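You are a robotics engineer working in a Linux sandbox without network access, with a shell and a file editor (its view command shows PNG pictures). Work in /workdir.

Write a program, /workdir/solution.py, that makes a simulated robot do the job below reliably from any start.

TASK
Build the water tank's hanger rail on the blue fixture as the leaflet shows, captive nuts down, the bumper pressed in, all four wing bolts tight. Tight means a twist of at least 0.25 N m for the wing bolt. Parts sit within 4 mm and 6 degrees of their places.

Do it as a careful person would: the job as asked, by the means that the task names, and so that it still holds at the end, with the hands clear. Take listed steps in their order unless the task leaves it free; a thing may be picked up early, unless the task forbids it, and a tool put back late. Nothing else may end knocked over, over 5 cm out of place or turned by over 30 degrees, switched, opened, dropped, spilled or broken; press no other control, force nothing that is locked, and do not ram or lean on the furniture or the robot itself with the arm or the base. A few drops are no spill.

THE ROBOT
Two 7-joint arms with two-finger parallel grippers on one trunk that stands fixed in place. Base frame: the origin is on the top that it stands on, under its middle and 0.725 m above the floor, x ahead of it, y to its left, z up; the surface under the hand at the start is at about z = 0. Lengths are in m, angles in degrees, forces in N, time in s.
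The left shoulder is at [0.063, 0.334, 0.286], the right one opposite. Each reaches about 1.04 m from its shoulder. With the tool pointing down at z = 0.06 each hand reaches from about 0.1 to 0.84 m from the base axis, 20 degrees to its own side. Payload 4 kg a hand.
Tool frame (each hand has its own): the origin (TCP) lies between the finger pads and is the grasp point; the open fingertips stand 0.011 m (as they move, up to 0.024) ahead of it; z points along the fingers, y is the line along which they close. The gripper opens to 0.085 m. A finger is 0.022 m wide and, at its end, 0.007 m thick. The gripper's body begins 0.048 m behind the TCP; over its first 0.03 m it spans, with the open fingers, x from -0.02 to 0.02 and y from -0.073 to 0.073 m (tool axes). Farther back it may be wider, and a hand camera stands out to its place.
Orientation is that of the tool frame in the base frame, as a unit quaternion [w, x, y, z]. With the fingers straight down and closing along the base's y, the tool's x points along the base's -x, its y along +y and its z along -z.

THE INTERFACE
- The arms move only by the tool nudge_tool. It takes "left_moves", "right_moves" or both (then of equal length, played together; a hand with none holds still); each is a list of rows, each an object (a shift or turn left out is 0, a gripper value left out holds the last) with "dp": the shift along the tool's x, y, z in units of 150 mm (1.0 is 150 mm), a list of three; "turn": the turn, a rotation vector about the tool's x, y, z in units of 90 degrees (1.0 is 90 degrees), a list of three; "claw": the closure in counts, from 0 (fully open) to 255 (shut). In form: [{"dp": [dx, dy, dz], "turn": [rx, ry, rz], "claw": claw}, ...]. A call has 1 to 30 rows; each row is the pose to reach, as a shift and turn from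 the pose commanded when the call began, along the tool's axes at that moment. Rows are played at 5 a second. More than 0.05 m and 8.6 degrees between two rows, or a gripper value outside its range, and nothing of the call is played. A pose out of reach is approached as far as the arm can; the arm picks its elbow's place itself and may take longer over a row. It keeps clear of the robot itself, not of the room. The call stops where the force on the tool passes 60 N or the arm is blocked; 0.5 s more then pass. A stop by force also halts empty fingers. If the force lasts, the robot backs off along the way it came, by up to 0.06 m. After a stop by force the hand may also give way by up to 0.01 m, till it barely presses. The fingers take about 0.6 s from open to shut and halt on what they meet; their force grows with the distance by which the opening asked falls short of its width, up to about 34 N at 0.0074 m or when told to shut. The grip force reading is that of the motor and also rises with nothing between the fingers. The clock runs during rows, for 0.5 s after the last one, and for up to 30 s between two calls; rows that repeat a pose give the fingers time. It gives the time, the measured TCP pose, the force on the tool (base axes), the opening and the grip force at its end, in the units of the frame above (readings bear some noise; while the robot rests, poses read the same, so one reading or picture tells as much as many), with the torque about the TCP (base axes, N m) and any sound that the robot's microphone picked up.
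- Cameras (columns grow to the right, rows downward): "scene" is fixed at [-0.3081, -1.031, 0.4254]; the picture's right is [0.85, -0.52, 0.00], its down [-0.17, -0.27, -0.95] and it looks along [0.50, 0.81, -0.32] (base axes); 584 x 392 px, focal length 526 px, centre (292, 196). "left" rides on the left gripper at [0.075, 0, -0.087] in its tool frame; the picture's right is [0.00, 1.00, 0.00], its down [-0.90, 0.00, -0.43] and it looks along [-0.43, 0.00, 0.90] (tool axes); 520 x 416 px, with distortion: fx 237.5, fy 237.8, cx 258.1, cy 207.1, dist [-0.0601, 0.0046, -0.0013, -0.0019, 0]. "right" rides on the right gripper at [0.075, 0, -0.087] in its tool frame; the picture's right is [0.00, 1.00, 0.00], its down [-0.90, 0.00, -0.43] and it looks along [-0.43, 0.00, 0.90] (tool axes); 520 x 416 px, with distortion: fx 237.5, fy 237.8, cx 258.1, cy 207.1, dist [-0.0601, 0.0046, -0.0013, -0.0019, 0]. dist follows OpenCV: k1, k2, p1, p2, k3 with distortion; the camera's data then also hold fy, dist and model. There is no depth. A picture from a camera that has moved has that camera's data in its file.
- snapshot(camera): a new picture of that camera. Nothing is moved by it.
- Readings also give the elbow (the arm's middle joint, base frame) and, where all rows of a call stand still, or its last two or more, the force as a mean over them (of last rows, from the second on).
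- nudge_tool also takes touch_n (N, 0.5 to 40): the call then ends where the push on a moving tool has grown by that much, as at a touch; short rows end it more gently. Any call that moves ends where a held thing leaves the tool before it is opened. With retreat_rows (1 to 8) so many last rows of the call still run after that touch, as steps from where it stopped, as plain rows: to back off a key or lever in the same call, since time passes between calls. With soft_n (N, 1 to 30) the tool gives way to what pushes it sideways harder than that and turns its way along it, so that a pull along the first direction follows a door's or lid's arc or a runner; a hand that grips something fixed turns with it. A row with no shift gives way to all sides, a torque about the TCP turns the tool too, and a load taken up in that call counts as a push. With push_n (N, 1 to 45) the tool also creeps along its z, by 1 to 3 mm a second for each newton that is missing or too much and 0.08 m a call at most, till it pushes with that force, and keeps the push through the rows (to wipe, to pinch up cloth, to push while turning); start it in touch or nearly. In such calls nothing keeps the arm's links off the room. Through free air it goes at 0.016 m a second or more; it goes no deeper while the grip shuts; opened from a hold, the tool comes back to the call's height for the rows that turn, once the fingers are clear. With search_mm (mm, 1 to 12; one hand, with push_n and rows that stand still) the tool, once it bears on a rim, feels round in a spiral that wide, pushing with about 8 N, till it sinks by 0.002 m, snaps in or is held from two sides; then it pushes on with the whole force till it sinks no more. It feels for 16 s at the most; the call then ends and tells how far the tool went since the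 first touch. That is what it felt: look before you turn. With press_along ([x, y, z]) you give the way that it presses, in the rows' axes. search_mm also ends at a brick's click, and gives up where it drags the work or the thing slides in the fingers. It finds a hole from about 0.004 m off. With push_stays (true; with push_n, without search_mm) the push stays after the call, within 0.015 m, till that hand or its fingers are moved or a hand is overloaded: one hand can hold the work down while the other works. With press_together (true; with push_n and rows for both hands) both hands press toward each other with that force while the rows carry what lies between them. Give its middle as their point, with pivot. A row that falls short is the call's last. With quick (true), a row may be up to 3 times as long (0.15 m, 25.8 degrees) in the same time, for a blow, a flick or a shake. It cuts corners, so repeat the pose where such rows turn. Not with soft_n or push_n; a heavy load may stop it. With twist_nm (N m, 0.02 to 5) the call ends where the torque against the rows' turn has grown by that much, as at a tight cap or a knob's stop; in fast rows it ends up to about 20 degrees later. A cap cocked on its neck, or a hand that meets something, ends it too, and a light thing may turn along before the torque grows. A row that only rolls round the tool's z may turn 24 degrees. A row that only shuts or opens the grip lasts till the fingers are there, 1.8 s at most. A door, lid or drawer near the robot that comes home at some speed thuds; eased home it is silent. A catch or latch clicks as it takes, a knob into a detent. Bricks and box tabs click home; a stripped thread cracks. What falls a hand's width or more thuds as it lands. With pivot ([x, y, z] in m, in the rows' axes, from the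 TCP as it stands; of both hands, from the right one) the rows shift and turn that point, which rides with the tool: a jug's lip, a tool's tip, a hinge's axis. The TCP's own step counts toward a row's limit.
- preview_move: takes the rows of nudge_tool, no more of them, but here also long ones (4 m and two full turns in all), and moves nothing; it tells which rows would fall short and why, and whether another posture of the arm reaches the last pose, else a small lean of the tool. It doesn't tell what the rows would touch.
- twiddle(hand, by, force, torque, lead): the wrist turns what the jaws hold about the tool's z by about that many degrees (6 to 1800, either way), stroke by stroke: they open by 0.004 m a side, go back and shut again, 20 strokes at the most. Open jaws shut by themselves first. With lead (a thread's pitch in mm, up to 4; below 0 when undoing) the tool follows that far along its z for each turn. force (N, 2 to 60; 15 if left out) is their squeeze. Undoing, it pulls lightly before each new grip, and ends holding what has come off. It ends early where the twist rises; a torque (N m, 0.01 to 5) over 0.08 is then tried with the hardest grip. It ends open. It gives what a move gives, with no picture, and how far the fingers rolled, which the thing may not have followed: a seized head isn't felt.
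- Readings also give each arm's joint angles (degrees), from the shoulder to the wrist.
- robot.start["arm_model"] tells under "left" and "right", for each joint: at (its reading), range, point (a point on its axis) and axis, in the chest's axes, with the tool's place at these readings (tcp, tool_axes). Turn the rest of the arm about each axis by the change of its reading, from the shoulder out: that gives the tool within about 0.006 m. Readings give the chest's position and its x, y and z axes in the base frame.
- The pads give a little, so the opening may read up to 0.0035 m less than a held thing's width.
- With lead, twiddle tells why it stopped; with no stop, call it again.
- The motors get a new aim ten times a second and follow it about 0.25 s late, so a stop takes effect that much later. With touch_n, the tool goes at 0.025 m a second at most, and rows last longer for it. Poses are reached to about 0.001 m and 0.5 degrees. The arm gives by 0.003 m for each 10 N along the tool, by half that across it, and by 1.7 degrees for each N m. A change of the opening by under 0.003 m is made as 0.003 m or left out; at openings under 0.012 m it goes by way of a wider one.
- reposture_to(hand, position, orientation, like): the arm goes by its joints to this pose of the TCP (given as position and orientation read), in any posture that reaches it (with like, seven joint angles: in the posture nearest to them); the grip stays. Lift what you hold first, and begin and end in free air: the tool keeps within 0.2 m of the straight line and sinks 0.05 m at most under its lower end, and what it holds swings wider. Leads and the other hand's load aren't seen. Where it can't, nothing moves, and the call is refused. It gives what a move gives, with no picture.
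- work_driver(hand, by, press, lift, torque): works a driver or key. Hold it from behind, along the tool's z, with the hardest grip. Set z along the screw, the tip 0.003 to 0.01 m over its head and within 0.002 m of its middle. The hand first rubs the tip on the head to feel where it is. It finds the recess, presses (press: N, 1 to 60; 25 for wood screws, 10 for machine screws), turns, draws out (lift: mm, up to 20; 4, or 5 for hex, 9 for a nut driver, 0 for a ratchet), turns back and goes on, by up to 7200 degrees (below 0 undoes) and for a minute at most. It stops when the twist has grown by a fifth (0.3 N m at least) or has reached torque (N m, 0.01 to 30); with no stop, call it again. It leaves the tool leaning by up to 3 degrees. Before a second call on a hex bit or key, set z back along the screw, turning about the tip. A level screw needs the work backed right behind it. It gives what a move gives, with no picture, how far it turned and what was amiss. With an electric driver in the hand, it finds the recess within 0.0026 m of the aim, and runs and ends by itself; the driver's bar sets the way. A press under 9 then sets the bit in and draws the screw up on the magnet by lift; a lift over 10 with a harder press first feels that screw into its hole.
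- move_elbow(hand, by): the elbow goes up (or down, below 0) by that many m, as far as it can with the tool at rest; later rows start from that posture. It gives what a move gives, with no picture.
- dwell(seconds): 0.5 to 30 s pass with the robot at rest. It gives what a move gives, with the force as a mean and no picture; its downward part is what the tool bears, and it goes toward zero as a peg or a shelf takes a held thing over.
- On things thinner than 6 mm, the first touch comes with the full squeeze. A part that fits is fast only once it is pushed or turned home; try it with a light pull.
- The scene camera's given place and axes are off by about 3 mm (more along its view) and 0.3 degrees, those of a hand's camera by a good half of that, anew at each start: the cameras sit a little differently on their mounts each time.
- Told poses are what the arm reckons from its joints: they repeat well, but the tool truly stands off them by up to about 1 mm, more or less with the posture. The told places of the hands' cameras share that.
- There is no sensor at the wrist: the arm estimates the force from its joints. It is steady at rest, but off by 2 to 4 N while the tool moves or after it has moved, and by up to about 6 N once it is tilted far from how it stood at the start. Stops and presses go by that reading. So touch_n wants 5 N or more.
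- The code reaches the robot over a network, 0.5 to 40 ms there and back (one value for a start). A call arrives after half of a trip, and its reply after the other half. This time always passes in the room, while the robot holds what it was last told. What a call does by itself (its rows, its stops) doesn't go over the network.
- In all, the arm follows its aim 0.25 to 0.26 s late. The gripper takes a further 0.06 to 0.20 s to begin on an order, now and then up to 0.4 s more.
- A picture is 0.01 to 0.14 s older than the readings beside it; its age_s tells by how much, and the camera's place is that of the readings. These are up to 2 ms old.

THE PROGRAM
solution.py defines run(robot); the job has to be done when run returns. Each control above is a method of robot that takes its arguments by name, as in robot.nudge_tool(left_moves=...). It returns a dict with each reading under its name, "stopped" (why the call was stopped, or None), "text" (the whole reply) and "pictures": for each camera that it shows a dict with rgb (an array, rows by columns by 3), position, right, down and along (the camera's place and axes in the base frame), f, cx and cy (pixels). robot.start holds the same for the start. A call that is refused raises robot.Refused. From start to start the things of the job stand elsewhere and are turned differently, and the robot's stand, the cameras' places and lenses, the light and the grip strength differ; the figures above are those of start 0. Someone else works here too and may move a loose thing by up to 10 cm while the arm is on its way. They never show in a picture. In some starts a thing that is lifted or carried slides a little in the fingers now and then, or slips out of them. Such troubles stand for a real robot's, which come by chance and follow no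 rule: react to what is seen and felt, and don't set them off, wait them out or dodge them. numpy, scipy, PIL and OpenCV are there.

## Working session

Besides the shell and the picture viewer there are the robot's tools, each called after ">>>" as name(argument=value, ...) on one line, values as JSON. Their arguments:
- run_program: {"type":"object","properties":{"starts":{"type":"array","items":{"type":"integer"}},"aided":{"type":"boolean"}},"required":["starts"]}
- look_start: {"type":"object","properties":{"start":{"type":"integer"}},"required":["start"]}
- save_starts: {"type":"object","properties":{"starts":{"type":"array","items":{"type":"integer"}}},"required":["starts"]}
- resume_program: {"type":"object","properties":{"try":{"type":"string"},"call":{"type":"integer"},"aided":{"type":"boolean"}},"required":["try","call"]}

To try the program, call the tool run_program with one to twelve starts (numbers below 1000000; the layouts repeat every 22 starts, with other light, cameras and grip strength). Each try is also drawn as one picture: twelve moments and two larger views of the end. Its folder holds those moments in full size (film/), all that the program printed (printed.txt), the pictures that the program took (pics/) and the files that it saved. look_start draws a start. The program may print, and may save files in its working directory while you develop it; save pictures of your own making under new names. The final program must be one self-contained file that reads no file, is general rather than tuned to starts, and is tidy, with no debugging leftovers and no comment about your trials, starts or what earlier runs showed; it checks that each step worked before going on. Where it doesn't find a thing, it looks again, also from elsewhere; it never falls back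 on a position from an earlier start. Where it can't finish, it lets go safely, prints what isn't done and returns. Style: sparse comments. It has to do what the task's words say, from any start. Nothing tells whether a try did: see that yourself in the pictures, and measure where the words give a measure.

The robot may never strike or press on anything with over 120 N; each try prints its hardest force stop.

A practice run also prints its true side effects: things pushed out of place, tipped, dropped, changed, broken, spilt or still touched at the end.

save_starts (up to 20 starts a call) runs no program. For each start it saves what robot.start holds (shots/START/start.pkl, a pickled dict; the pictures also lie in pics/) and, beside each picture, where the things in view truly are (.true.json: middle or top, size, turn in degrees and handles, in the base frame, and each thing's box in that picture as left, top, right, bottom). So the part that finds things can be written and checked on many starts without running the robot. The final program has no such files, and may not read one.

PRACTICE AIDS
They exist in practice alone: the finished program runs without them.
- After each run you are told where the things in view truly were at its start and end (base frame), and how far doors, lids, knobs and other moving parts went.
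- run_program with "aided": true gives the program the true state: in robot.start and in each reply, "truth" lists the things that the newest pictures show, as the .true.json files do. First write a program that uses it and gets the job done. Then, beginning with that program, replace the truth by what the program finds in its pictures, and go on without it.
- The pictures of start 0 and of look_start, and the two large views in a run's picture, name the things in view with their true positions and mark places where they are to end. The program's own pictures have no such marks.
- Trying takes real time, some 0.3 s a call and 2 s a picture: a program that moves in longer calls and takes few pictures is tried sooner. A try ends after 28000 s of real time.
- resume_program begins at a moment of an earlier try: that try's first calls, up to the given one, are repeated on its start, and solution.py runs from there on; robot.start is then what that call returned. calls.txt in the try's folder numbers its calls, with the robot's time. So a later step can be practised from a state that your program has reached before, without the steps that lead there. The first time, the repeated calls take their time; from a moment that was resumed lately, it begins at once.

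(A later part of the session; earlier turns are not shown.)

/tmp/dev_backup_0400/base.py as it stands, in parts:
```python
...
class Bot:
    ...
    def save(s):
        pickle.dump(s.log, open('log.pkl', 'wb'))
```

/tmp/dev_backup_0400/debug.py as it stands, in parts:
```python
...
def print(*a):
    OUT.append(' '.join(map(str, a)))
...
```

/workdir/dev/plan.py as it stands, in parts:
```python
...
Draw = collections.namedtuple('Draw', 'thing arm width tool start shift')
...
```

View /tmp/a.png

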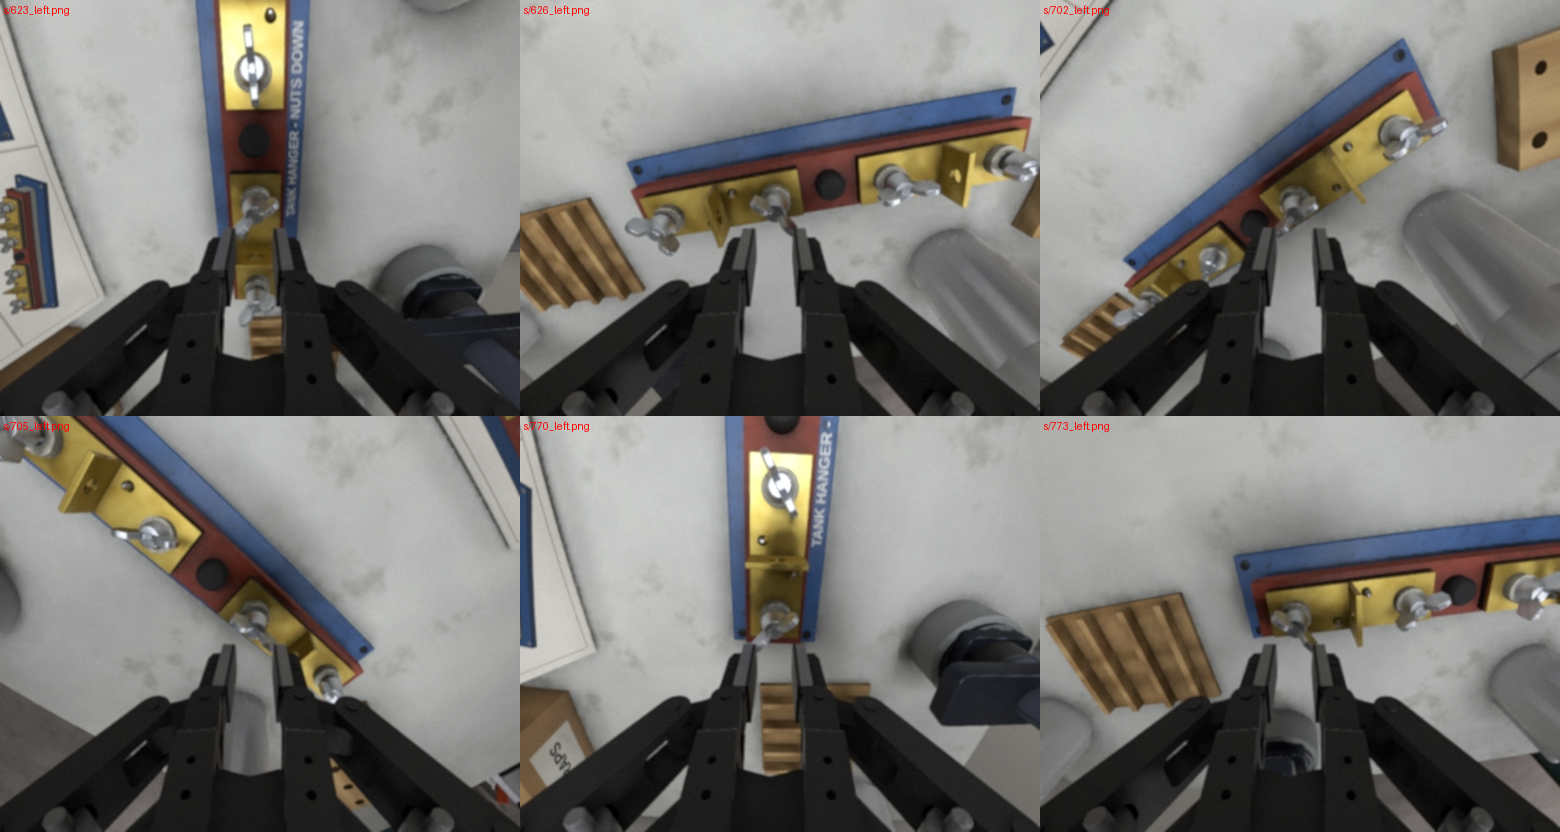

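>>> run_program(starts=[206,207,208,209,210,211,212,213])

```text
start 206: the program ran to its end; ended at 633 s after 252 calls; force stops 0; side effects: none; picture: runs/056_start206/film.png
truly, at the start (base frame, m): welded anchor plate middle [0.165, 0.221, 0.021], turned -90.0 degrees; welded anchor plate middle [0.166, 0.131, 0.021], turned -90.0 degrees; welded anchor plate middle [0.245, 0.221, 0.021], turned -90.0 degrees; welded anchor plate middle [0.246, 0.131, 0.021], turned -90.0 degrees; channel rail middle [0.335, -0.22, 0.009], turned -80.0 degrees; rubber pad middle [0.336, 0.046, 0.004], turned -101.0 degrees; strap bracket middle [0.262, -0.54, 0.017], turned -97.0 degrees; rubber pad middle [0.432, 0.073, 0.004], turned -83.0 degrees; strap bracket middle [0.379, -0.503, 0.017], turned -94.0 degrees; flanged bush middle [0.123, -0.445, 0.03], turned -112.0 degrees; flanged bush middle [0.103, -0.495, 0.03], turned -112.0 degrees; flanged bush middle [0.083, -0.545, 0.03], turned -112.0 degrees; flanged bush middle [0.063, -0.595, 0.03], turned -112.0 degrees; wing bolt middle [0.181, -0.468, 0.036], turned -112.0 degrees; wing bolt middle [0.161, -0.518, 0.036], turned -112.0 degrees; wing bolt middle [0.14, -0.568, 0.036], turned -112.0 degrees
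truly, at the end (base frame, m): channel rail middle [0.21, -0.186, 0.04], turned -90.0 degrees; rubber pad middle [0.21, -0.096, 0.053], turned -90.0 degrees; strap bracket middle [0.262, -0.54, 0.017], turned -97.0 degrees; rubber pad middle [0.444, 0.159, 0.004], turned -76.0 degrees; strap bracket middle [0.379, -0.503, 0.017], turned -94.0 degrees; flanged bush middle [0.123, -0.445, 0.03], turned -112.0 degrees; flanged bush middle [0.103, -0.495, 0.03], turned -112.0 degrees; flanged bush middle [0.083, -0.545, 0.03], turned -112.0 degrees; flanged bush middle [0.063, -0.595, 0.03], turned -112.0 degrees; wing bolt middle [0.181, -0.468, 0.036], turned -112.0 degrees; wing bolt middle [0.161, -0.518, 0.036], turned -112.0 degrees; wing bolt middle [0.14, -0.568, 0.036], turned -112.0 degrees; wing bolt middle [0.12, -0.618, 0.036], turned -112.0 degrees; rubber bumper middle [0.21, -0.186, 0.054], turned 63.0 degrees; parts board middle [0.121, -0.531, 0.015], turned -112.0 degrees; carton of tank straps middle [0.565, 0.225, 0.05], turned -92.0 degrees
Trying again: the fingers missed a pad
Stopped: there is no way to handle a pad
Not done: 1 x pad not in place; 2 x bracket not in place; 4 x bush not in place; 4 x wing bolt not in place; 4 x wing bolt not tight; 1 x rail not down on the fixture

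start 207: the program ran to its end; ended at 1788 s after 878 calls; force stops 0; side effects: none; picture: runs/056_start207/film.png
truly, at the start (base frame, m): welded anchor plate middle [0.074, 0.611, 0.021], turned -123.0 degrees; welded anchor plate middle [0.025, 0.536, 0.021], turned -123.0 degrees; welded anchor plate middle [0.092, 0.492, 0.021], turned -123.0 degrees; channel rail middle [0.305, 0.191, 0.009], turned -88.0 degrees; rubber pad middle [0.295, 0.571, 0.004], turned -70.0 degrees; strap bracket middle [0.309, -0.099, 0.017], turned -70.0 degrees; rubber pad middle [0.416, 0.517, 0.004], turned -111.0 degrees; strap bracket middle [0.416, -0.109, 0.017], turned -79.0 degrees; flanged bush middle [0.121, -0.061, 0.03], turned -80.0 degrees; flanged bush middle [0.131, -0.114, 0.03], turned -80.0 degrees; flanged bush middle [0.141, -0.167, 0.03], turned -80.0 degrees; flanged bush middle [0.15, -0.22, 0.03], turned -80.0 degrees; wing bolt middle [0.182, -0.05, 0.036], turned -80.0 degrees; wing bolt middle [0.192, -0.103, 0.036], turned -80.0 degrees; wing bolt middle [0.202, -0.156, 0.036], turned -80.0 degrees; wing bolt middle [0.211, -0.209, 0.036], turned -80.0 degrees
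truly, at the end (base frame, m): channel rail middle [0.209, 0.215, 0.04], turned -90.0 degrees; rubber pad middle [0.209, 0.305, 0.053], turned -90.0 degrees; strap bracket middle [0.21, 0.125, 0.074], turned -89.0 degrees; rubber pad middle [0.21, 0.125, 0.053], turned -89.0 degrees; strap bracket middle [0.21, 0.305, 0.074], turned -90.0 degrees; flanged bush middle [0.21, 0.35, 0.06], turned -131.0 degrees; flanged bush middle [0.209, 0.26, 0.06], turned -134.0 degrees; flanged bush middle [0.21, 0.08, 0.06], turned -25.0 degrees; flanged bush middle [0.209, 0.169, 0.06], turned -108.0 degrees; wing bolt middle [0.21, 0.26, 0.064], turned -132.0 degrees; wing bolt middle [0.211, 0.35, 0.064], turned 131.0 degrees; wing bolt middle [0.21, 0.169, 0.064], turned -83.0 degrees; wing bolt middle [0.21, 0.08, 0.064], turned -141.0 degrees; rubber bumper middle [0.209, 0.215, 0.054], turned 5.0 degrees; parts board middle [0.083, 0.551, 0.012], turned -123.0 degrees; parts board middle [0.341, -0.25, 0.008], turned -101.0 degrees
Trying again: a bracket is not where it should be
The hanger rail is built; its wing bolts took 0.88, 0.88, 0.86, 0.56 N m.

start 208: the program ran to its end; ended at 2179 s after 871 calls; force stops 0; side effects: none; picture: runs/056_start208/film.png
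truly, at the start (base frame, m): welded anchor plate middle [0.172, 0.234, 0.021], turned -112.0 degrees; welded anchor plate middle [0.139, 0.15, 0.021], turned -112.0 degrees; welded anchor plate middle [0.247, 0.204, 0.021], turned -112.0 degrees; welded anchor plate middle [0.214, 0.12, 0.021], turned -112.0 degrees; channel rail middle [0.341, -0.182, 0.009], turned -82.0 degrees; rubber pad middle [0.331, 0.154, 0.004], turned -94.0 degrees; strap bracket middle [0.268, -0.543, 0.017], turned -91.0 degrees; rubber pad middle [0.413, 0.148, 0.004], turned -79.0 degrees; strap bracket middle [0.37, -0.442, 0.017], turned -71.0 degrees; flanged bush middle [0.083, -0.415, 0.03], turned -105.0 degrees; flanged bush middle [0.068, -0.467, 0.03], turned -105.0 degrees; flanged bush middle [0.054, -0.519, 0.03], turned -105.0 degrees; flanged bush middle [0.04, -0.571, 0.03], turned -105.0 degrees; wing bolt middle [0.142, -0.431, 0.036], turned -105.0 degrees; wing bolt middle [0.128, -0.483, 0.036], turned -105.0 degrees; wing bolt middle [0.114, -0.535, 0.036], turned -105.0 degrees
truly, at the end (base frame, m): channel rail middle [0.21, -0.185, 0.04], turned -90.0 degrees; rubber pad middle [0.21, -0.275, 0.053], turned 90.0 degrees; strap bracket middle [0.395, -0.068, 0.017], turned -93.0 degrees; rubber pad middle [0.21, -0.095, 0.053], turned -90.0 degrees; strap bracket middle [0.21, -0.274, 0.074], turned -90.0 degrees; flanged bush middle [0.21, -0.32, 0.061], turned -60.0 degrees; flanged bush middle [0.21, -0.139, 0.058], turned 53.0 degrees; flanged bush middle [0.21, -0.23, 0.061], turned 13.0 degrees; flanged bush middle [0.21, -0.05, 0.058], turned -47.0 degrees; wing bolt middle [0.142, -0.431, 0.036], turned -105.0 degrees; wing bolt middle [0.128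, -0.483, 0.036], turned -105.0 degrees; wing bolt middle [0.114, -0.535, 0.036], turned -105.0 degrees; wing bolt middle [0.1, -0.588, 0.036], turned -105.0 degrees; rubber bumper middle [0.21, -0.185, 0.054], turned 130.0 degrees; parts board middle [0.09, -0.501, 0.015], turned -105.0 degrees; parts board middle [0.291, -0.671, 0.008], turned -64.0 degrees
Trying again: a bracket is not where it should be
Trying again: a bush does not lie right
Trying again: a bush does not lie right
Trying again: a bush does not lie right
Trying again: a bush does not lie right
Trying again: a bush does not lie right
Stopped: too many tries with a bush
Not done: 1 x bush not in place; 4 x wing bolt not in place; 4 x wing bolt not tight; 1 x rail not down on the fixture

start 209: the program ran to its end; ended at 1783 s after 923 calls; force stops 0; side effects: none; picture: runs/056_start209/film.png
truly, at the start (base frame, m): welded anchor plate middle [0.136, 0.169, 0.021], turned -67.0 degrees; welded anchor plate middle [0.171, 0.086, 0.021], turned -67.0 degrees; welded anchor plate middle [0.209, 0.2, 0.021], turned -67.0 degrees; welded anchor plate middle [0.245, 0.118, 0.021], turned -67.0 degrees; channel rail middle [0.345, -0.151, 0.009], turned -91.0 degrees; rubber pad middle [0.347, 0.122, 0.004], turned -87.0 degrees; strap bracket middle [0.341, -0.441, 0.017], turned -92.0 degrees; rubber pad middle [0.441, 0.151, 0.004], turned -88.0 degrees; strap bracket middle [0.411, -0.501, 0.017], turned -94.0 degrees; flanged bush middle [0.164, -0.455, 0.03], turned -128.0 degrees; flanged bush middle [0.131, -0.497, 0.03], turned -128.0 degrees; flanged bush middle [0.097, -0.54, 0.03], turned -128.0 degrees; flanged bush middle [0.064, -0.582, 0.03], turned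 -128.0 degrees; wing bolt middle [0.213, -0.493, 0.036], turned -128.0 degrees; wing bolt middle [0.18, -0.535, 0.036], turned -128.0 degrees; wing bolt middle [0.146, -0.578, 0.036], turned -128.0 degrees
truly, at the end (base frame, m): channel rail middle [0.21, -0.185, 0.04], turned -90.0 degrees; rubber pad middle [0.21, -0.095, 0.053], turned -90.0 degrees; strap bracket middle [0.21, -0.275, 0.074], turned -90.0 degrees; rubber pad middle [0.21, -0.275, 0.053], turned -90.0 degrees; strap bracket middle [0.21, -0.095, 0.074], turned -90.0 degrees; flanged bush middle [0.209, -0.319, 0.06], turned -138.0 degrees; flanged bush middle [0.209, -0.23, 0.06], turned -44.0 degrees; flanged bush middle [0.21, -0.141, 0.06], turned -75.0 degrees; wing bolt middle [0.209, -0.32, 0.064], turned -27.0 degrees; wing bolt middle [0.21, -0.231, 0.064], turned 16.0 degrees; wing bolt middle [0.21, -0.05, 0.064], turned 97.0 degrees; wing bolt middle [0.21, -0.14, 0.064], turned -43.0 degrees; rubber bumper middle [0.21, -0.185, 0.054], turned 117.0 degrees; parts board middle [0.137, -0.537, 0.015], turned -128.0 degrees; carton of tank straps middle [0.565, 0.225, 0.05], turned -92.0 degrees; parts board middle [0.33, -0.657, 0.008], turned -78.0 degrees
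Trying again: a bush is not in its place
The hanger rail is built; its wing bolts took 0.72, 0.93, 0.88, 0.53 N m.

start 210: the program ran to its end; ended at 1667 s after 853 calls; force stops 0; side effects: none; picture: runs/056_start210/film.png
truly, at the start (base frame, m): welded anchor plate middle [0.059, 0.57, 0.021], turned -57.0 degrees; welded anchor plate middle [0.108, 0.494, 0.021], turned -57.0 degrees; welded anchor plate middle [0.127, 0.613, 0.021], turned -57.0 degrees; welded anchor plate middle [0.175, 0.537, 0.021], turned -57.0 degrees; channel rail middle [0.345, 0.247, 0.009], turned -98.0 degrees; rubber pad middle [0.275, 0.579, 0.004], turned -107.0 degrees; strap bracket middle [0.342, -0.105, 0.017], turned -86.0 degrees; rubber pad middle [0.397, 0.568, 0.004], turned -110.0 degrees; strap bracket middle [0.407, -0.103, 0.017], turned -90.0 degrees; flanged bush middle [0.21, -0.061, 0.03], turned -101.0 degrees; flanged bush middle [0.201, -0.114, 0.03], turned -101.0 degrees; flanged bush middle [0.191, -0.167, 0.03], turned -101.0 degrees; flanged bush middle [0.181, -0.22, 0.03], turned -101.0 degrees; wing bolt middle [0.271, -0.072, 0.036], turned -101.0 degrees; wing bolt middle [0.261, -0.125, 0.036], turned -101.0 degrees; wing bolt middle [0.252, -0.178, 0.036], turned -101.0 degrees
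truly, at the end (base frame, m): channel rail middle [0.21, 0.214, 0.04], turned -90.0 degrees; rubber pad middle [0.21, 0.304, 0.053], turned 89.0 degrees; strap bracket middle [0.21, 0.305, 0.074], turned 88.0 degrees; rubber pad middle [0.21, 0.125, 0.053], turned 92.0 degrees; strap bracket middle [0.21, 0.125, 0.074], turned -88.0 degrees; flanged bush middle [0.209, 0.17, 0.06], turned -103.0 degrees; flanged bush middle [0.21, 0.259, 0.06], turned -135.0 degrees; flanged bush middle [0.211, 0.35, 0.06], turned 164.0 degrees; flanged bush middle [0.211, 0.079, 0.06], turned -13.0 degrees; wing bolt middle [0.21, 0.17, 0.064], turned -114.0 degrees; wing bolt middle [0.21, 0.259, 0.064], turned -130.0 degrees; wing bolt middle [0.21, 0.35, 0.064], turned 133.0 degrees; wing bolt middle [0.21, 0.08, 0.064], turned 151.0 degrees; rubber bumper middle [0.21, 0.214, 0.054], turned 15.0 degrees; parts board middle [0.117, 0.553, 0.012], turned -57.0 degrees; parts board middle [0.393, -0.236, 0.008], turned -89.0 degrees
The hanger rail is built; its wing bolts took 0.60, 0.54, 0.73, 0.93 N m.

start 211: the program ran to its end; ended at 1899 s after 1121 calls; force stops 1, the hardest at 106 N; side effects: none; picture: runs/056_start211/film.png
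truly, at the start (base frame, m): welded anchor plate middle [0.147, 0.175, 0.021], turned -96.0 degrees; welded anchor plate middle [0.138, 0.086, 0.021], turned -96.0 degrees; welded anchor plate middle [0.227, 0.167, 0.021], turned -96.0 degrees; welded anchor plate middle [0.218, 0.077, 0.021], turned -96.0 degrees; channel rail middle [0.344, -0.199, 0.009], turned -89.0 degrees; rubber pad middle [0.304, 0.145, 0.004], turned -90.0 degrees; strap bracket middle [0.25, -0.505, 0.017], turned -103.0 degrees; rubber pad middle [0.394, 0.094, 0.004], turned -107.0 degrees; strap bracket middle [0.368, -0.453, 0.017], turned -88.0 degrees; flanged bush middle [0.039, -0.46, 0.03], turned -66.0 degrees; flanged bush middle [0.061, -0.51, 0.03], turned -66.0 degrees; flanged bush middle [0.083, -0.559, 0.03], turned -66.0 degrees; flanged bush middle [0.105, -0.608, 0.03], turned -66.0 degrees; wing bolt middle [0.095, -0.435, 0.036], turned -66.0 degrees; wing bolt middle [0.117, -0.484, 0.036], turned -66.0 degrees; wing bolt middle [0.14, -0.534, 0.036], turned -66.0 degrees
truly, at the end (base frame, m): channel rail middle [0.21, -0.186, 0.043], turned -90.0 degrees; rubber pad middle [0.21, -0.096, 0.056], turned -90.0 degrees; strap bracket middle [0.21, -0.276, 0.077], turned -90.0 degrees; rubber pad middle [0.21, -0.276, 0.056], turned -90.0 degrees; strap bracket middle [0.21, -0.096, 0.077], turned -90.0 degrees; flanged bush middle [0.21, -0.32, 0.063], turned -3.0 degrees; flanged bush middle [0.21, -0.23, 0.063], turned 9.0 degrees; flanged bush middle [0.21, -0.141, 0.063], turned -105.0 degrees; flanged bush middle [0.21, -0.051, 0.063], turned -98.0 degrees; wing bolt middle [0.21, -0.32, 0.067], turned -84.0 degrees; wing bolt middle [0.21, -0.229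, 0.067], turned -71.0 degrees; wing bolt middle [0.209, -0.141, 0.066], turned -51.0 degrees; wing bolt middle [0.209, -0.051, 0.066], turned 120.0 degrees; rubber bumper middle [0.209, -0.186, 0.057], turned 55.0 degrees; parts board middle [0.099, -0.522, 0.015], turned -66.0 degrees; carton of tank straps middle [0.565, 0.225, 0.05], turned -92.0 degrees
Trying again: a wing bolt binds before it is down
Trying again: a wing bolt binds before it is down
Trying again: a wing bolt binds before it is down
The hanger rail is built; its wing bolts took 0.91, 0.62, 0.91, 0.71 N m.

start 212: the program ran to its end; ended at 1986 s after 971 calls; force stops 0; side effects: none; picture: runs/056_start212/film.png
truly, at the start (base frame, m): welded anchor plate middle [0.173, 0.61, 0.021], turned -91.0 degrees; welded anchor plate middle [0.172, 0.52, 0.021], turned -91.0 degrees; channel rail middle [0.357, 0.207, 0.009], turned -87.0 degrees; rubber pad middle [0.286, 0.561, 0.004], turned -66.0 degrees; strap bracket middle [0.286, -0.05, 0.017], turned -77.0 degrees; rubber pad middle [0.432, 0.518, 0.004], turned -76.0 degrees; strap bracket middle [0.405, -0.111, 0.017], turned -96.0 degrees; flanged bush middle [0.144, -0.031, 0.03], turned -94.0 degrees; flanged bush middle [0.14, -0.085, 0.03], turned -94.0 degrees; flanged bush middle [0.136, -0.139, 0.03], turned -94.0 degrees; flanged bush middle [0.132, -0.193, 0.03], turned -94.0 degrees; wing bolt middle [0.206, -0.036, 0.036], turned -94.0 degrees; wing bolt middle [0.202, -0.09, 0.036], turned -94.0 degrees; wing bolt middle [0.198, -0.144, 0.036], turned -94.0 degrees; wing bolt middle [0.194, -0.197, 0.036], turned -94.0 degrees; rubber bumper middle [0.35, -0.229, 0.021], turned -52.0 degrees
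truly, at the end (base frame, m): channel rail middle [0.21, 0.215, 0.04], turned -90.0 degrees; rubber pad middle [0.21, 0.125, 0.053], turned -90.0 degrees; strap bracket middle [0.209, 0.125, 0.074], turned -90.0 degrees; rubber pad middle [0.21, 0.305, 0.053], turned 91.0 degrees; strap bracket middle [0.21, 0.305, 0.074], turned 91.0 degrees; flanged bush middle [0.21, 0.171, 0.06], turned -78.0 degrees; flanged bush middle [0.21, 0.081, 0.06], turned -49.0 degrees; wing bolt middle [0.21, 0.17, 0.064], turned -96.0 degrees; wing bolt middle [0.21, 0.26, 0.064], turned -118.0 degrees; wing bolt middle [0.21, 0.35, 0.064], turned 131.0 degrees; wing bolt middle [0.209, 0.081, 0.064], turned -162.0 degrees; rubber bumper middle [0.21, 0.215, 0.054], turned 54.0 degrees; parts board middle [0.132, 0.566, 0.012], turned -91.0 degrees; parts board middle [0.35, -0.229, 0.008], turned -52.0 degrees; carton of hose clips middle [0.565, -0.205, 0.055], turned -85.0 degrees
Trying again: a bush does not lie right
Trying again: a bush does not lie right
The hanger rail is built; its wing bolts took 0.65, 0.58, 0.51, 0.63 N m.

start 213: the program ran to its end; ended at 2231 s after 959 calls; force stops 0; side effects: none; picture: runs/056_start213/film.png
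truly, at the start (base frame, m): welded anchor plate middle [0.142, 0.2, 0.021], turned -92.0 degrees; welded anchor plate middle [0.139, 0.11, 0.021], turned -92.0 degrees; channel rail middle [0.335, -0.217, 0.009], turned -93.0 degrees; rubber pad middle [0.277, 0.149, 0.004], turned -102.0 degrees; strap bracket middle [0.245, -0.498, 0.017], turned -85.0 degrees; rubber pad middle [0.372, 0.189, 0.004], turned -72.0 degrees; strap bracket middle [0.322, -0.49, 0.017], turned -97.0 degrees; flanged bush middle [0.05, -0.453, 0.03], turned -68.0 degrees; flanged bush middle [0.07, -0.503, 0.03], turned -68.0 degrees; flanged bush middle [0.091, -0.553, 0.03], turned -68.0 degrees; flanged bush middle [0.111, -0.603, 0.03], turned -68.0 degrees; wing bolt middle [0.107, -0.43, 0.036], turned -68.0 degrees; wing bolt middle [0.128, -0.48, 0.036], turned -68.0 degrees; wing bolt middle [0.148, -0.53, 0.036], turned -68.0 degrees; wing bolt middle [0.168, -0.58, 0.036], turned -68.0 degrees; rubber bumper middle [0.201, -0.676, 0.021], turned -107.0 degrees
truly, at the end (base frame, m): channel rail middle [0.21, -0.185, 0.04], turned -90.0 degrees; strap bracket middle [0.211, -0.275, 0.074], turned -90.0 degrees; rubber pad middle [0.211, -0.276, 0.053], turned 90.0 degrees; strap bracket middle [0.211, -0.096, 0.074], turned -90.0 degrees; flanged bush middle [0.21, -0.32, 0.061], turned -60.0 degrees; flanged bush middle [0.21, -0.23, 0.061], turned 15.0 degrees; wing bolt middle [0.21, -0.319, 0.071], turned -97.0 degrees; wing bolt middle [0.211, -0.23, 0.071], turned -82.0 degrees; wing bolt middle [0.207, -0.408, 0.011], turned 110.0 degrees; wing bolt middle [0.167, -0.58, 0.036], turned -68.0 degrees; rubber bumper middle [0.21, -0.185, 0.054], turned 89.0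 degrees; parts board middle [0.201, -0.676, 0.008], turned -107.0 degrees; parts board middle [0.107, -0.517, 0.015], turned -68.0 degrees; carton of tank straps middle [0.565, 0.225, 0.05], turned -92.0 degrees; parts board middle [0.101, 0.157, 0.012], turned -92.0 degrees
Trying again: a bush is not in its place
Trying again: a wing bolt slipped from the fingers
Trying again: the left hand fell short: None
Trying again: the left hand fell short: None
Trying again: the left hand fell short: None
Trying again: the left hand fell short: None
Trying again: a bush slipped from the fingers
Trying again: a bush slipped from the fingers
Trying again: the fingers missed a bush
Stopped: too many tries with a bush
Not done: 1 x bush not in place; 2 x wing bolt not in place; 4 x wing bolt not tight; 1 x rail not down on the fixture
```

```bash
cd /workdir; cat > dev/pm.py <<'E'
import sys, glob
from PIL import Image, ImageDraw
run, a, b = sys.argv[1], int(sys.argv[2]), int(sys.argv[3])
w = int(sys.argv[4]) if len(sys.argv) > 4 else 390
pics = [p for p in sorted(glob.glob(f'/workdir/runs/{run}/pics/*.png'), key=lambda p: int(p.split('/')[-1].split('_')[0])) if a <= int(p.split('/')[-1].split('_')[0]) <= b]
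n = 1560 // w; h = w * 4 // 5
out = Image.new('RGB', (n * w, h * -(-len(pics) // n)))
for k, p in enumerate(pics):
    im = Image.open(p).convert('RGB').resize((w, h)); ImageDraw.Draw(im).text((4, 4), p.split('/')[-1][:-4], fill='red'); out.paste(im, (w * (k % n), h * (k // n)))
out.save('/tmp/a.png'); print(len(pics))
E
ls runs/056_start208/pics | grep png | tr '\n' ' ' | sed 's/.png//g; s/_left/l/g; s/_right/r/g'; python3 dev/pm.py 056_start208 245 395 312
```

```text
000l 000r 000_scene 003l 009r 013r 017l 022r 025r 029r 032r 039l 042l 049l 053l 057l 060r 066l 076l 081l 093r 102r 107r 115l 124l 130l 140r 148r 154r 159r 163r 166r 172l 180l 185l 192r 202r 209r 217l 226l 231l 236l 245l 250l 259r 262r 265r 269r 275r 278r 281r 286r 289r 292r 298r 306r 311r 315r 324r 329r 333r 336r 340r 345l 355l 367r 375r 379r 384r 388r 391r 395r 403r 407r 413r 416r 419r 423r 426r 429r 434r 437r 440r 446l 455l 460l 466r 474r 478r 484r 487r 490r 494r 497r 500r 505r 508r 511r 516l 525l 530l 536r 545r 549r 554r 558r 561r 565r 568r 571r 576r 579r 582r 588l 596l 601l 609r 612r 615r 619r 622r 625r 629r 632r 636r 640r 643r 646r 650r 653r 657r 663l 671l 677l 684r 687r 690r 695r 698r 701r 705r 708r 711r 716r 719r 722r 726r 729r 732r 736r 740r 743r 747r 750r 753r 759l 767l 774l 781r 784r 787r 791r 794r 797r 801r 804r 807r 812r 815r 818r 822r 825r 828r 832r 835r 838r 843r 846r 849r 855l 863l 868l 875r 878r 881r 885r 889r 892r 896r 899r 902r 906r 909r 912r 917r 920r 923r 30
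```

View /tmp/a.png

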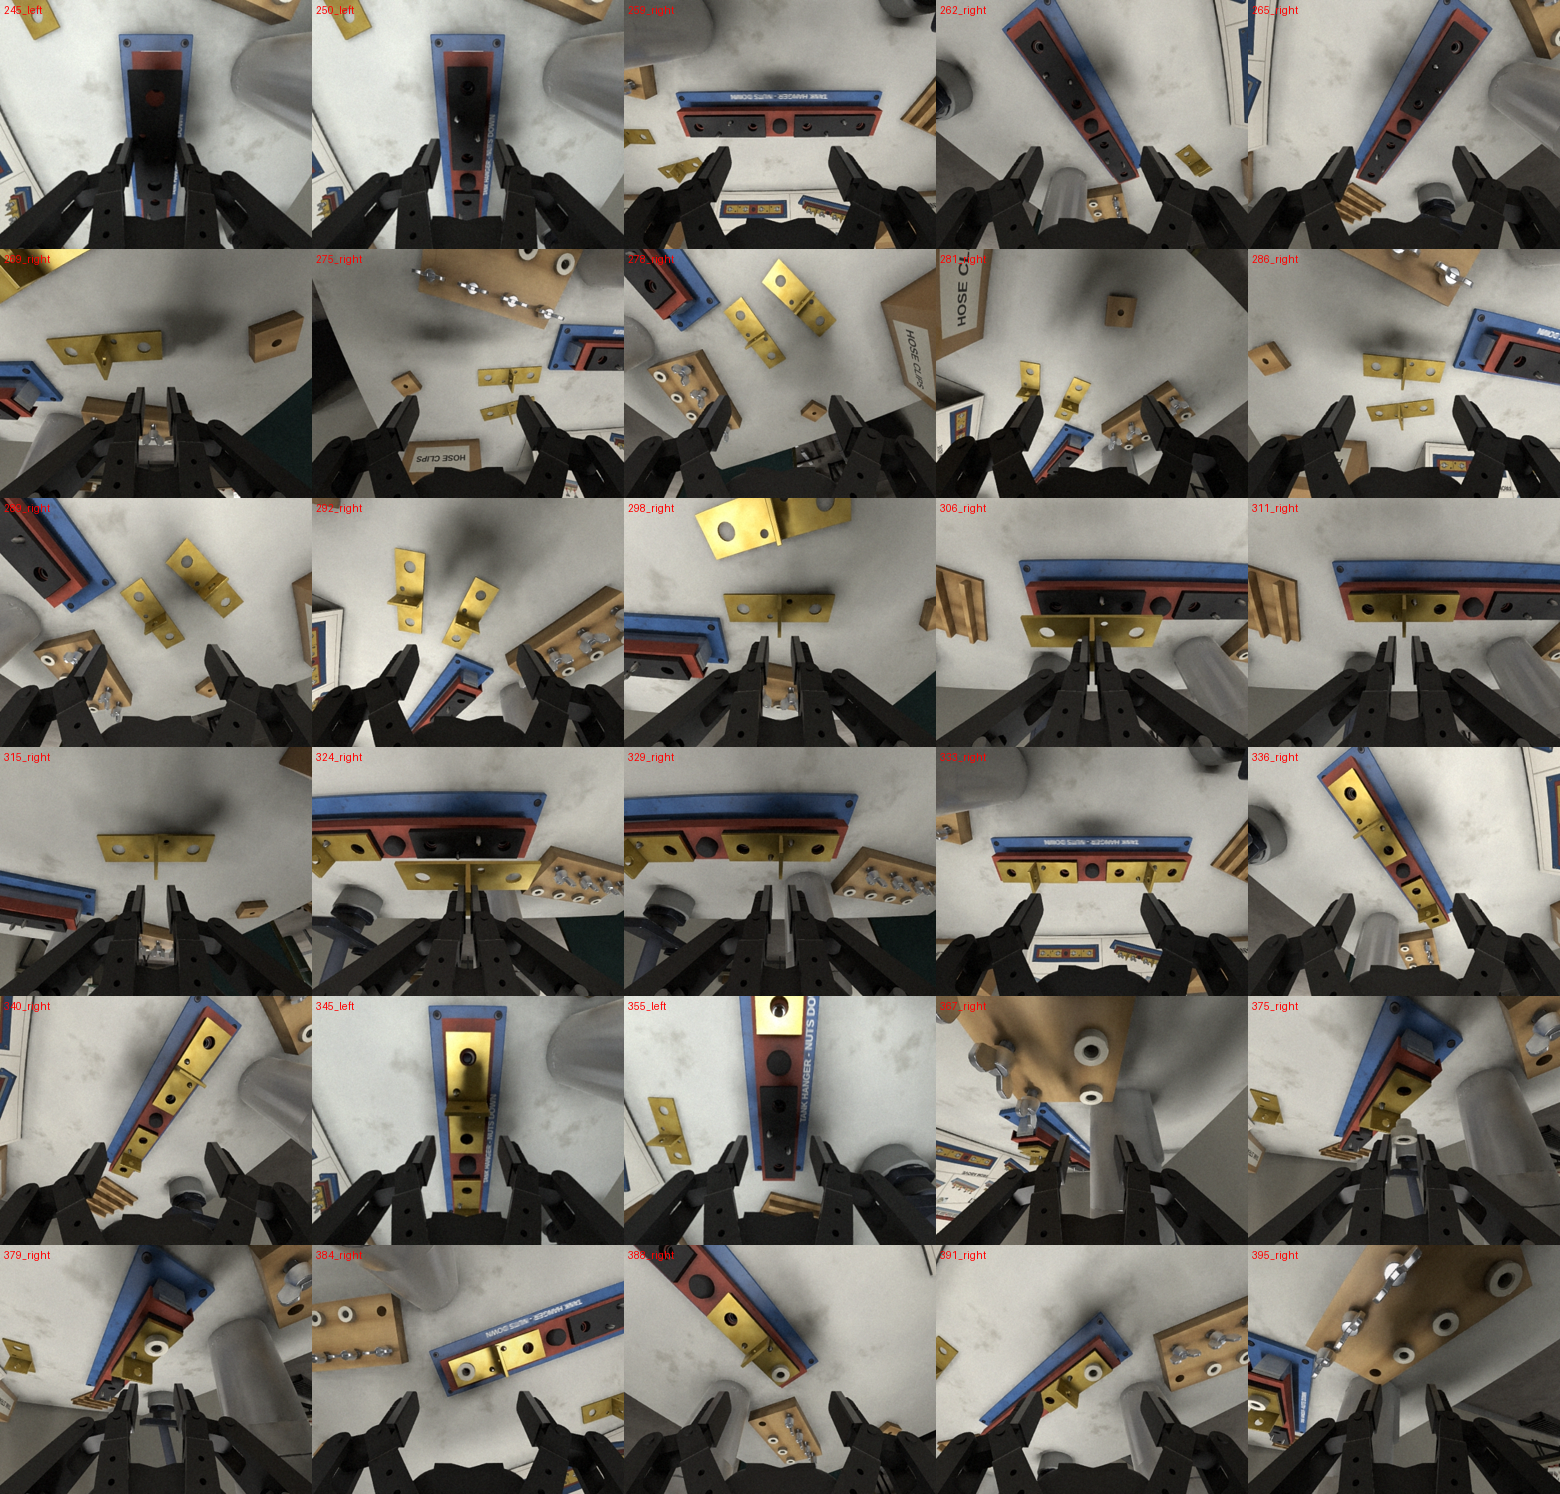

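```bash
cd /workdir; ls runs/056_start213/pics | grep png | tr '\n' ' ' | sed 's/.png//g; s/_left/l/g; s/_right/r/g'; cat runs/056_start213/printed.txt | head -20; python3 dev/pm.py 056_start213 455 660 260
```

```text
000l 000r 000_scene 003l 009r 013r 017l 022r 025r 029r 033r 040l 043l 049l 053l 057l 060r 068r 080r 086r 093r 097r 1002r 1007r 100r 1010r 1014r 105r 115r 120r 127l 136l 141l 150r 158r 164r 169r 172r 176r 181l 190l 195l 201r 211r 217r 225l 235l 240l 245l 254l 259l 267r 270r 273r 277r 286r 291r 295r 304r 309r 313r 316r 320r 325l 335l 347r 355r 359r 365r 373r 377r 382r 392r 396r 402r 411r 416r 421r 424r 427r 431r 440r 444r 450r 456r 459r 462r 466r 470r 474r 478r 481r 484r 489r 497r 502r 509l 512l 536r 544r 549r 556l 559l 581r 590r 597r 600r 603r 608r 611r 614r 620l 628l 634l 641r 644r 647r 651r 654r 658r 662r 665r 668r 673r 676r 680r 686l 707r 710r 713r 717r 720r 726r 732l 744l 752l 759r 762r 765r 769r 772r 775r 780l 793l 805r 808r 811r 815r 818r 823r 828r 831r 834r 838r 841r 845r 850l 865l 876r 879r 882r 886r 889r 892r 898l 908r 911r 914r 918r 921r 924r 929r 933r 937r 941r 944r 947r 953l 964r 968r 971r 975r 978r 981r 986l 996r 999r Trying again: a bush is not in its place
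Trying again: a wing bolt slipped from the fingers
Trying again: the left hand fell short: None
Trying again: the left hand fell short: None
Trying again: the left hand fell short: None
Trying again: the left hand fell short: None
Trying again: a bush slipped from the fingers
Trying again: a bush slipped from the fingers
Trying again: the fingers missed a bush
Stopped: too many tries with a bush
Not done: 1 x bush not in place; 2 x wing bolt not in place; 4 x wing bolt not tight; 1 x rail not down on the fixture
36
```

View /tmp/a.png

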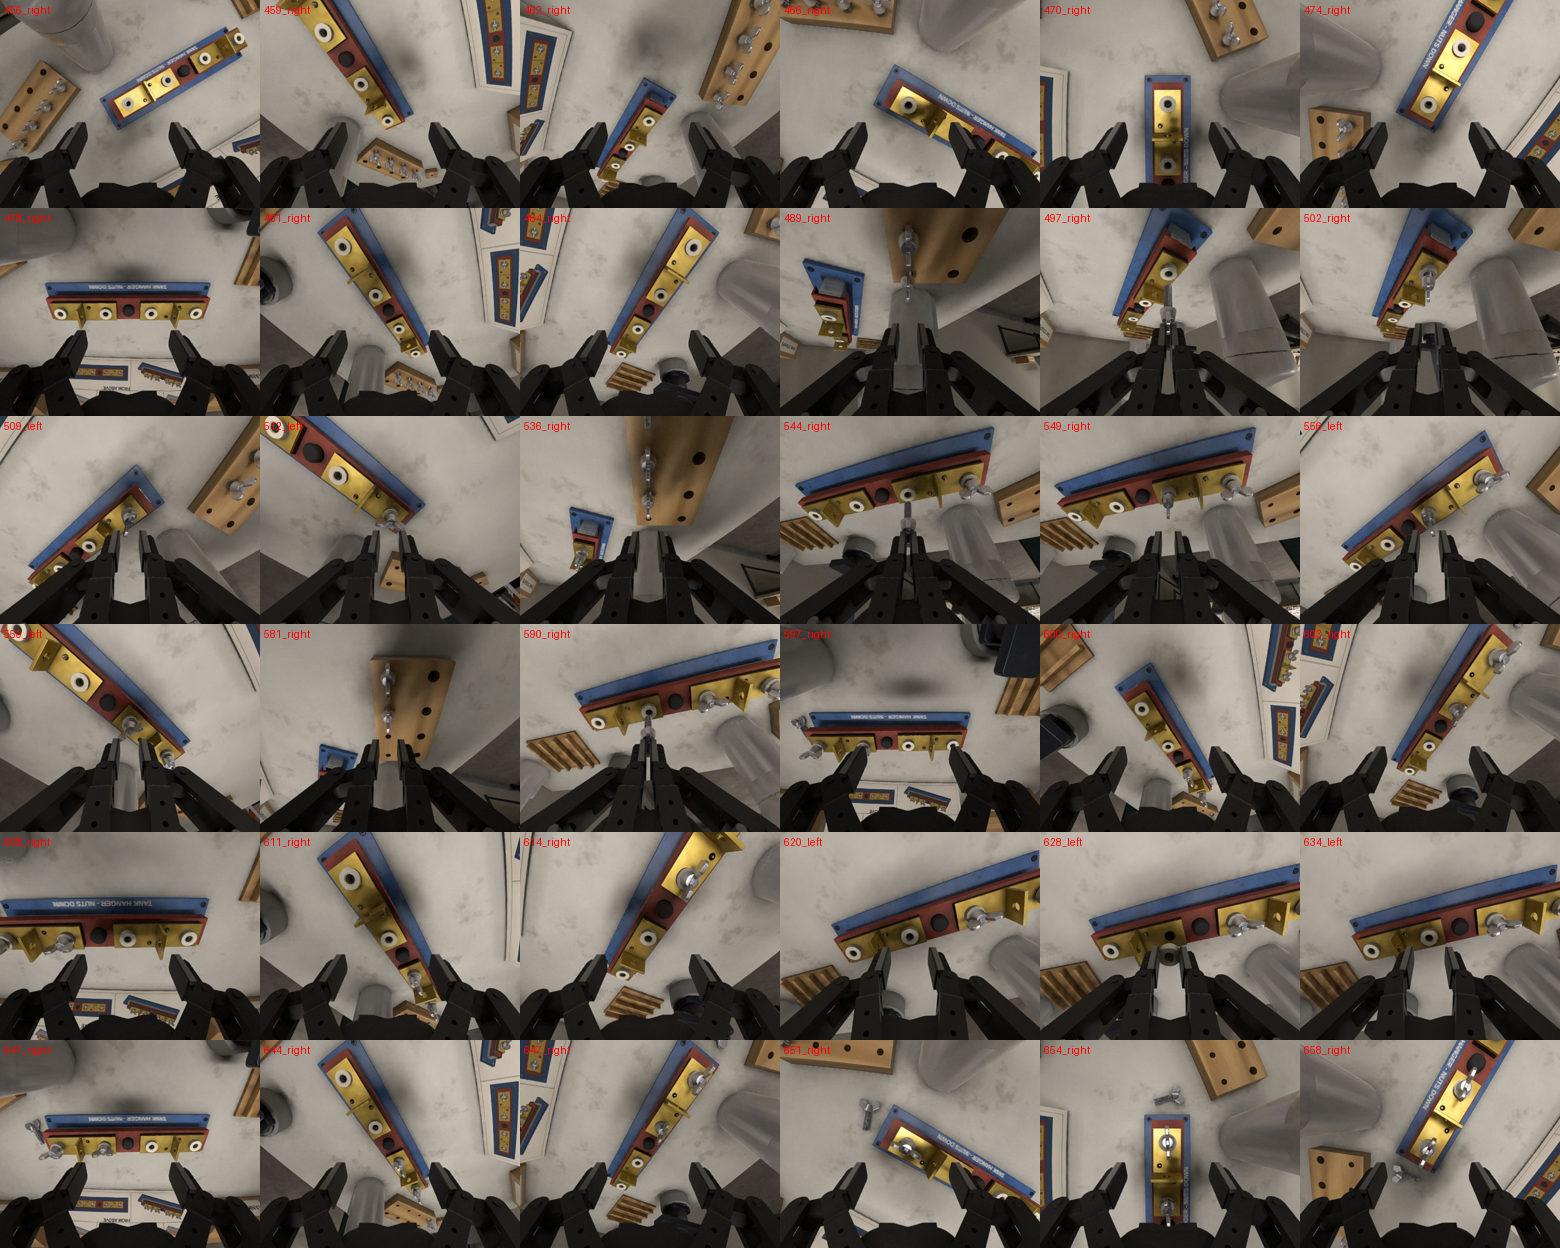

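```bash
cd /workdir; python3 dev/pm.py 056_start213 660 870 222
```

```text
38
```

View /tmp/a.png

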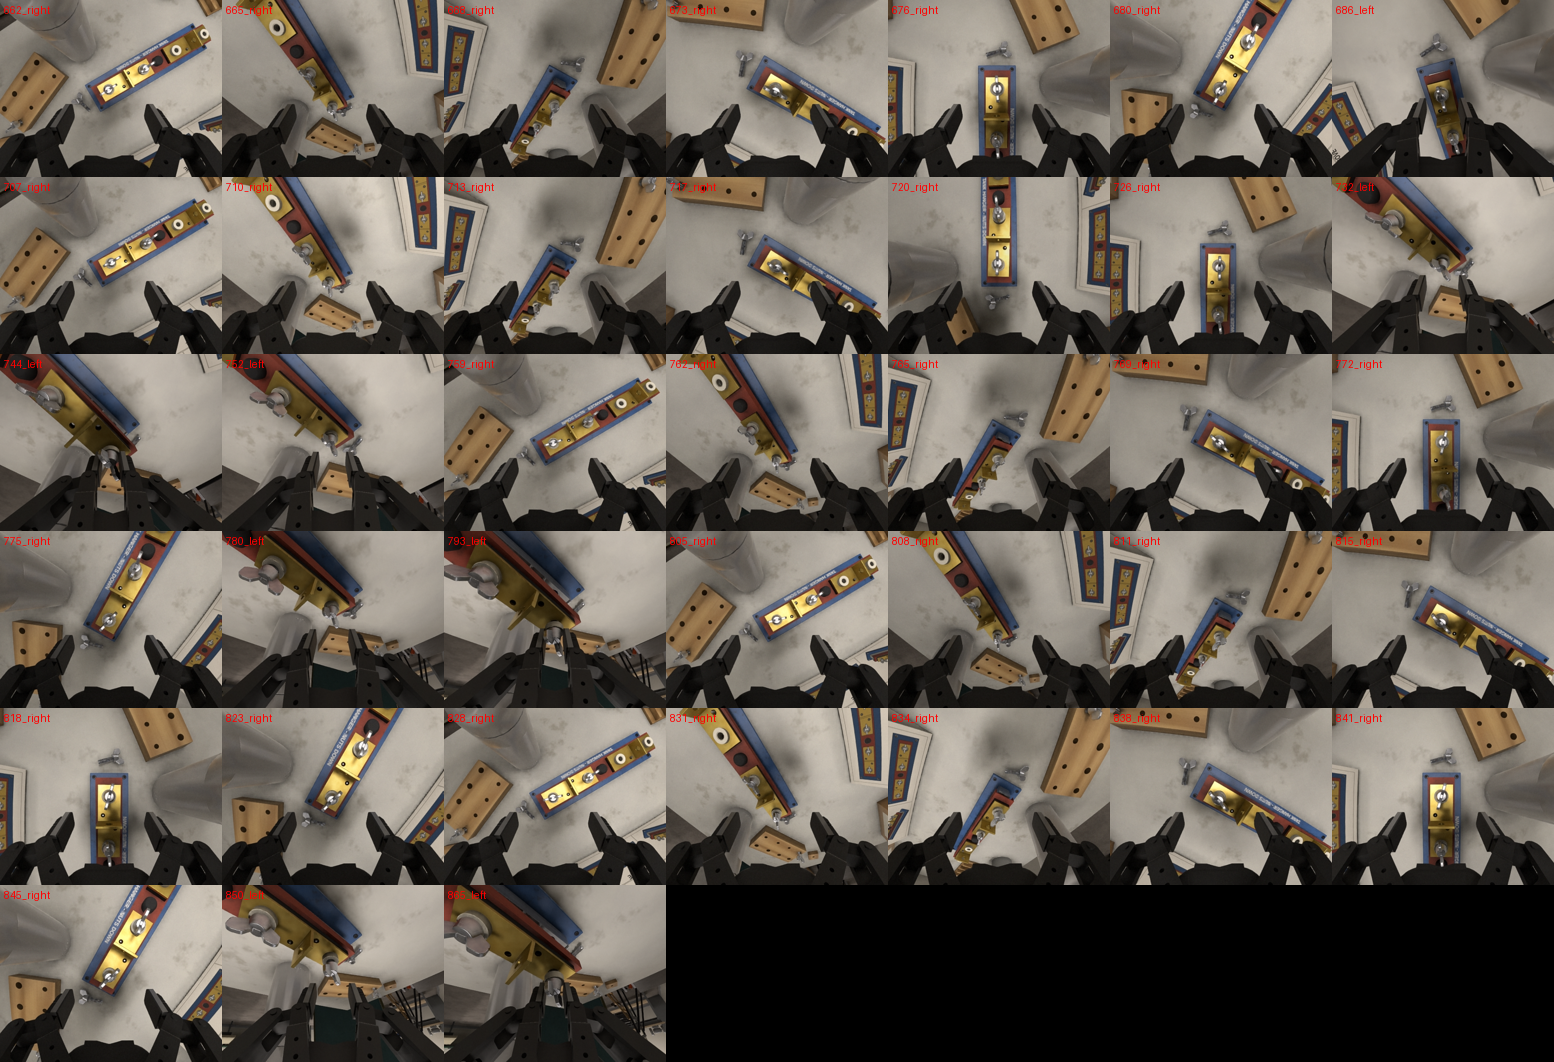

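```bash
cd /workdir; ls runs/056_start211/pics | grep png | sort -n | tail -62 | tr '\n' ' ' | sed 's/.png//g; s/_left/l/g; s/_right/r/g'; echo; grep -v "nudge_tool\|reposture_to\|dwell\|snapshot" runs/056_start211/calls.txt | head; awk '{d=$2-p; p=$2; if ($1>560) printf "%s:%.1f%s ", $1, d, substr($4,1,1)}' runs/056_start211/calls.txt | head -c 300; python3 dev/pm.py 056_start211 440 1300 260
```

```text
278r 283r 291r 296r 301r 304r 307r 312l 323l 334r 343r 347r 352r 361r 365r 370r 379r 383r 390r 399r 403r 409r 412r 415r 419r 427r 433r 440l 443l 467r 475r 480r 487l 490l 514r 523r 528r 535l 538l 556r 564r 569r 577l 580l 598l 601l 687l 690l 794l 797l 863l 866l 940l 943l 993l 996l 1044l 1047l 1069l 1072l 1122l 1125l 
561:3.6n 562:0.9n 563:3.5n 564:0.9n 565:1.1n 566:3.6n 567:0.9n 568:3.5n 569:0.9n 570:1.1n 571:3.6n 572:1.1n 573:3.5n 574:0.9n 575:1.1n 576:4.4n 577:1.0n 578:3.5n 579:0.9n 580:1.1n 581:3.6n 582:1.1n 583:3.6n 584:0.9n 585:0.9n 586:4.5n 587:0.9n 588:3.5n 589:0.9n 590:1.6n 591:3.5n 592:1.1n 593:3.5n 59435
```

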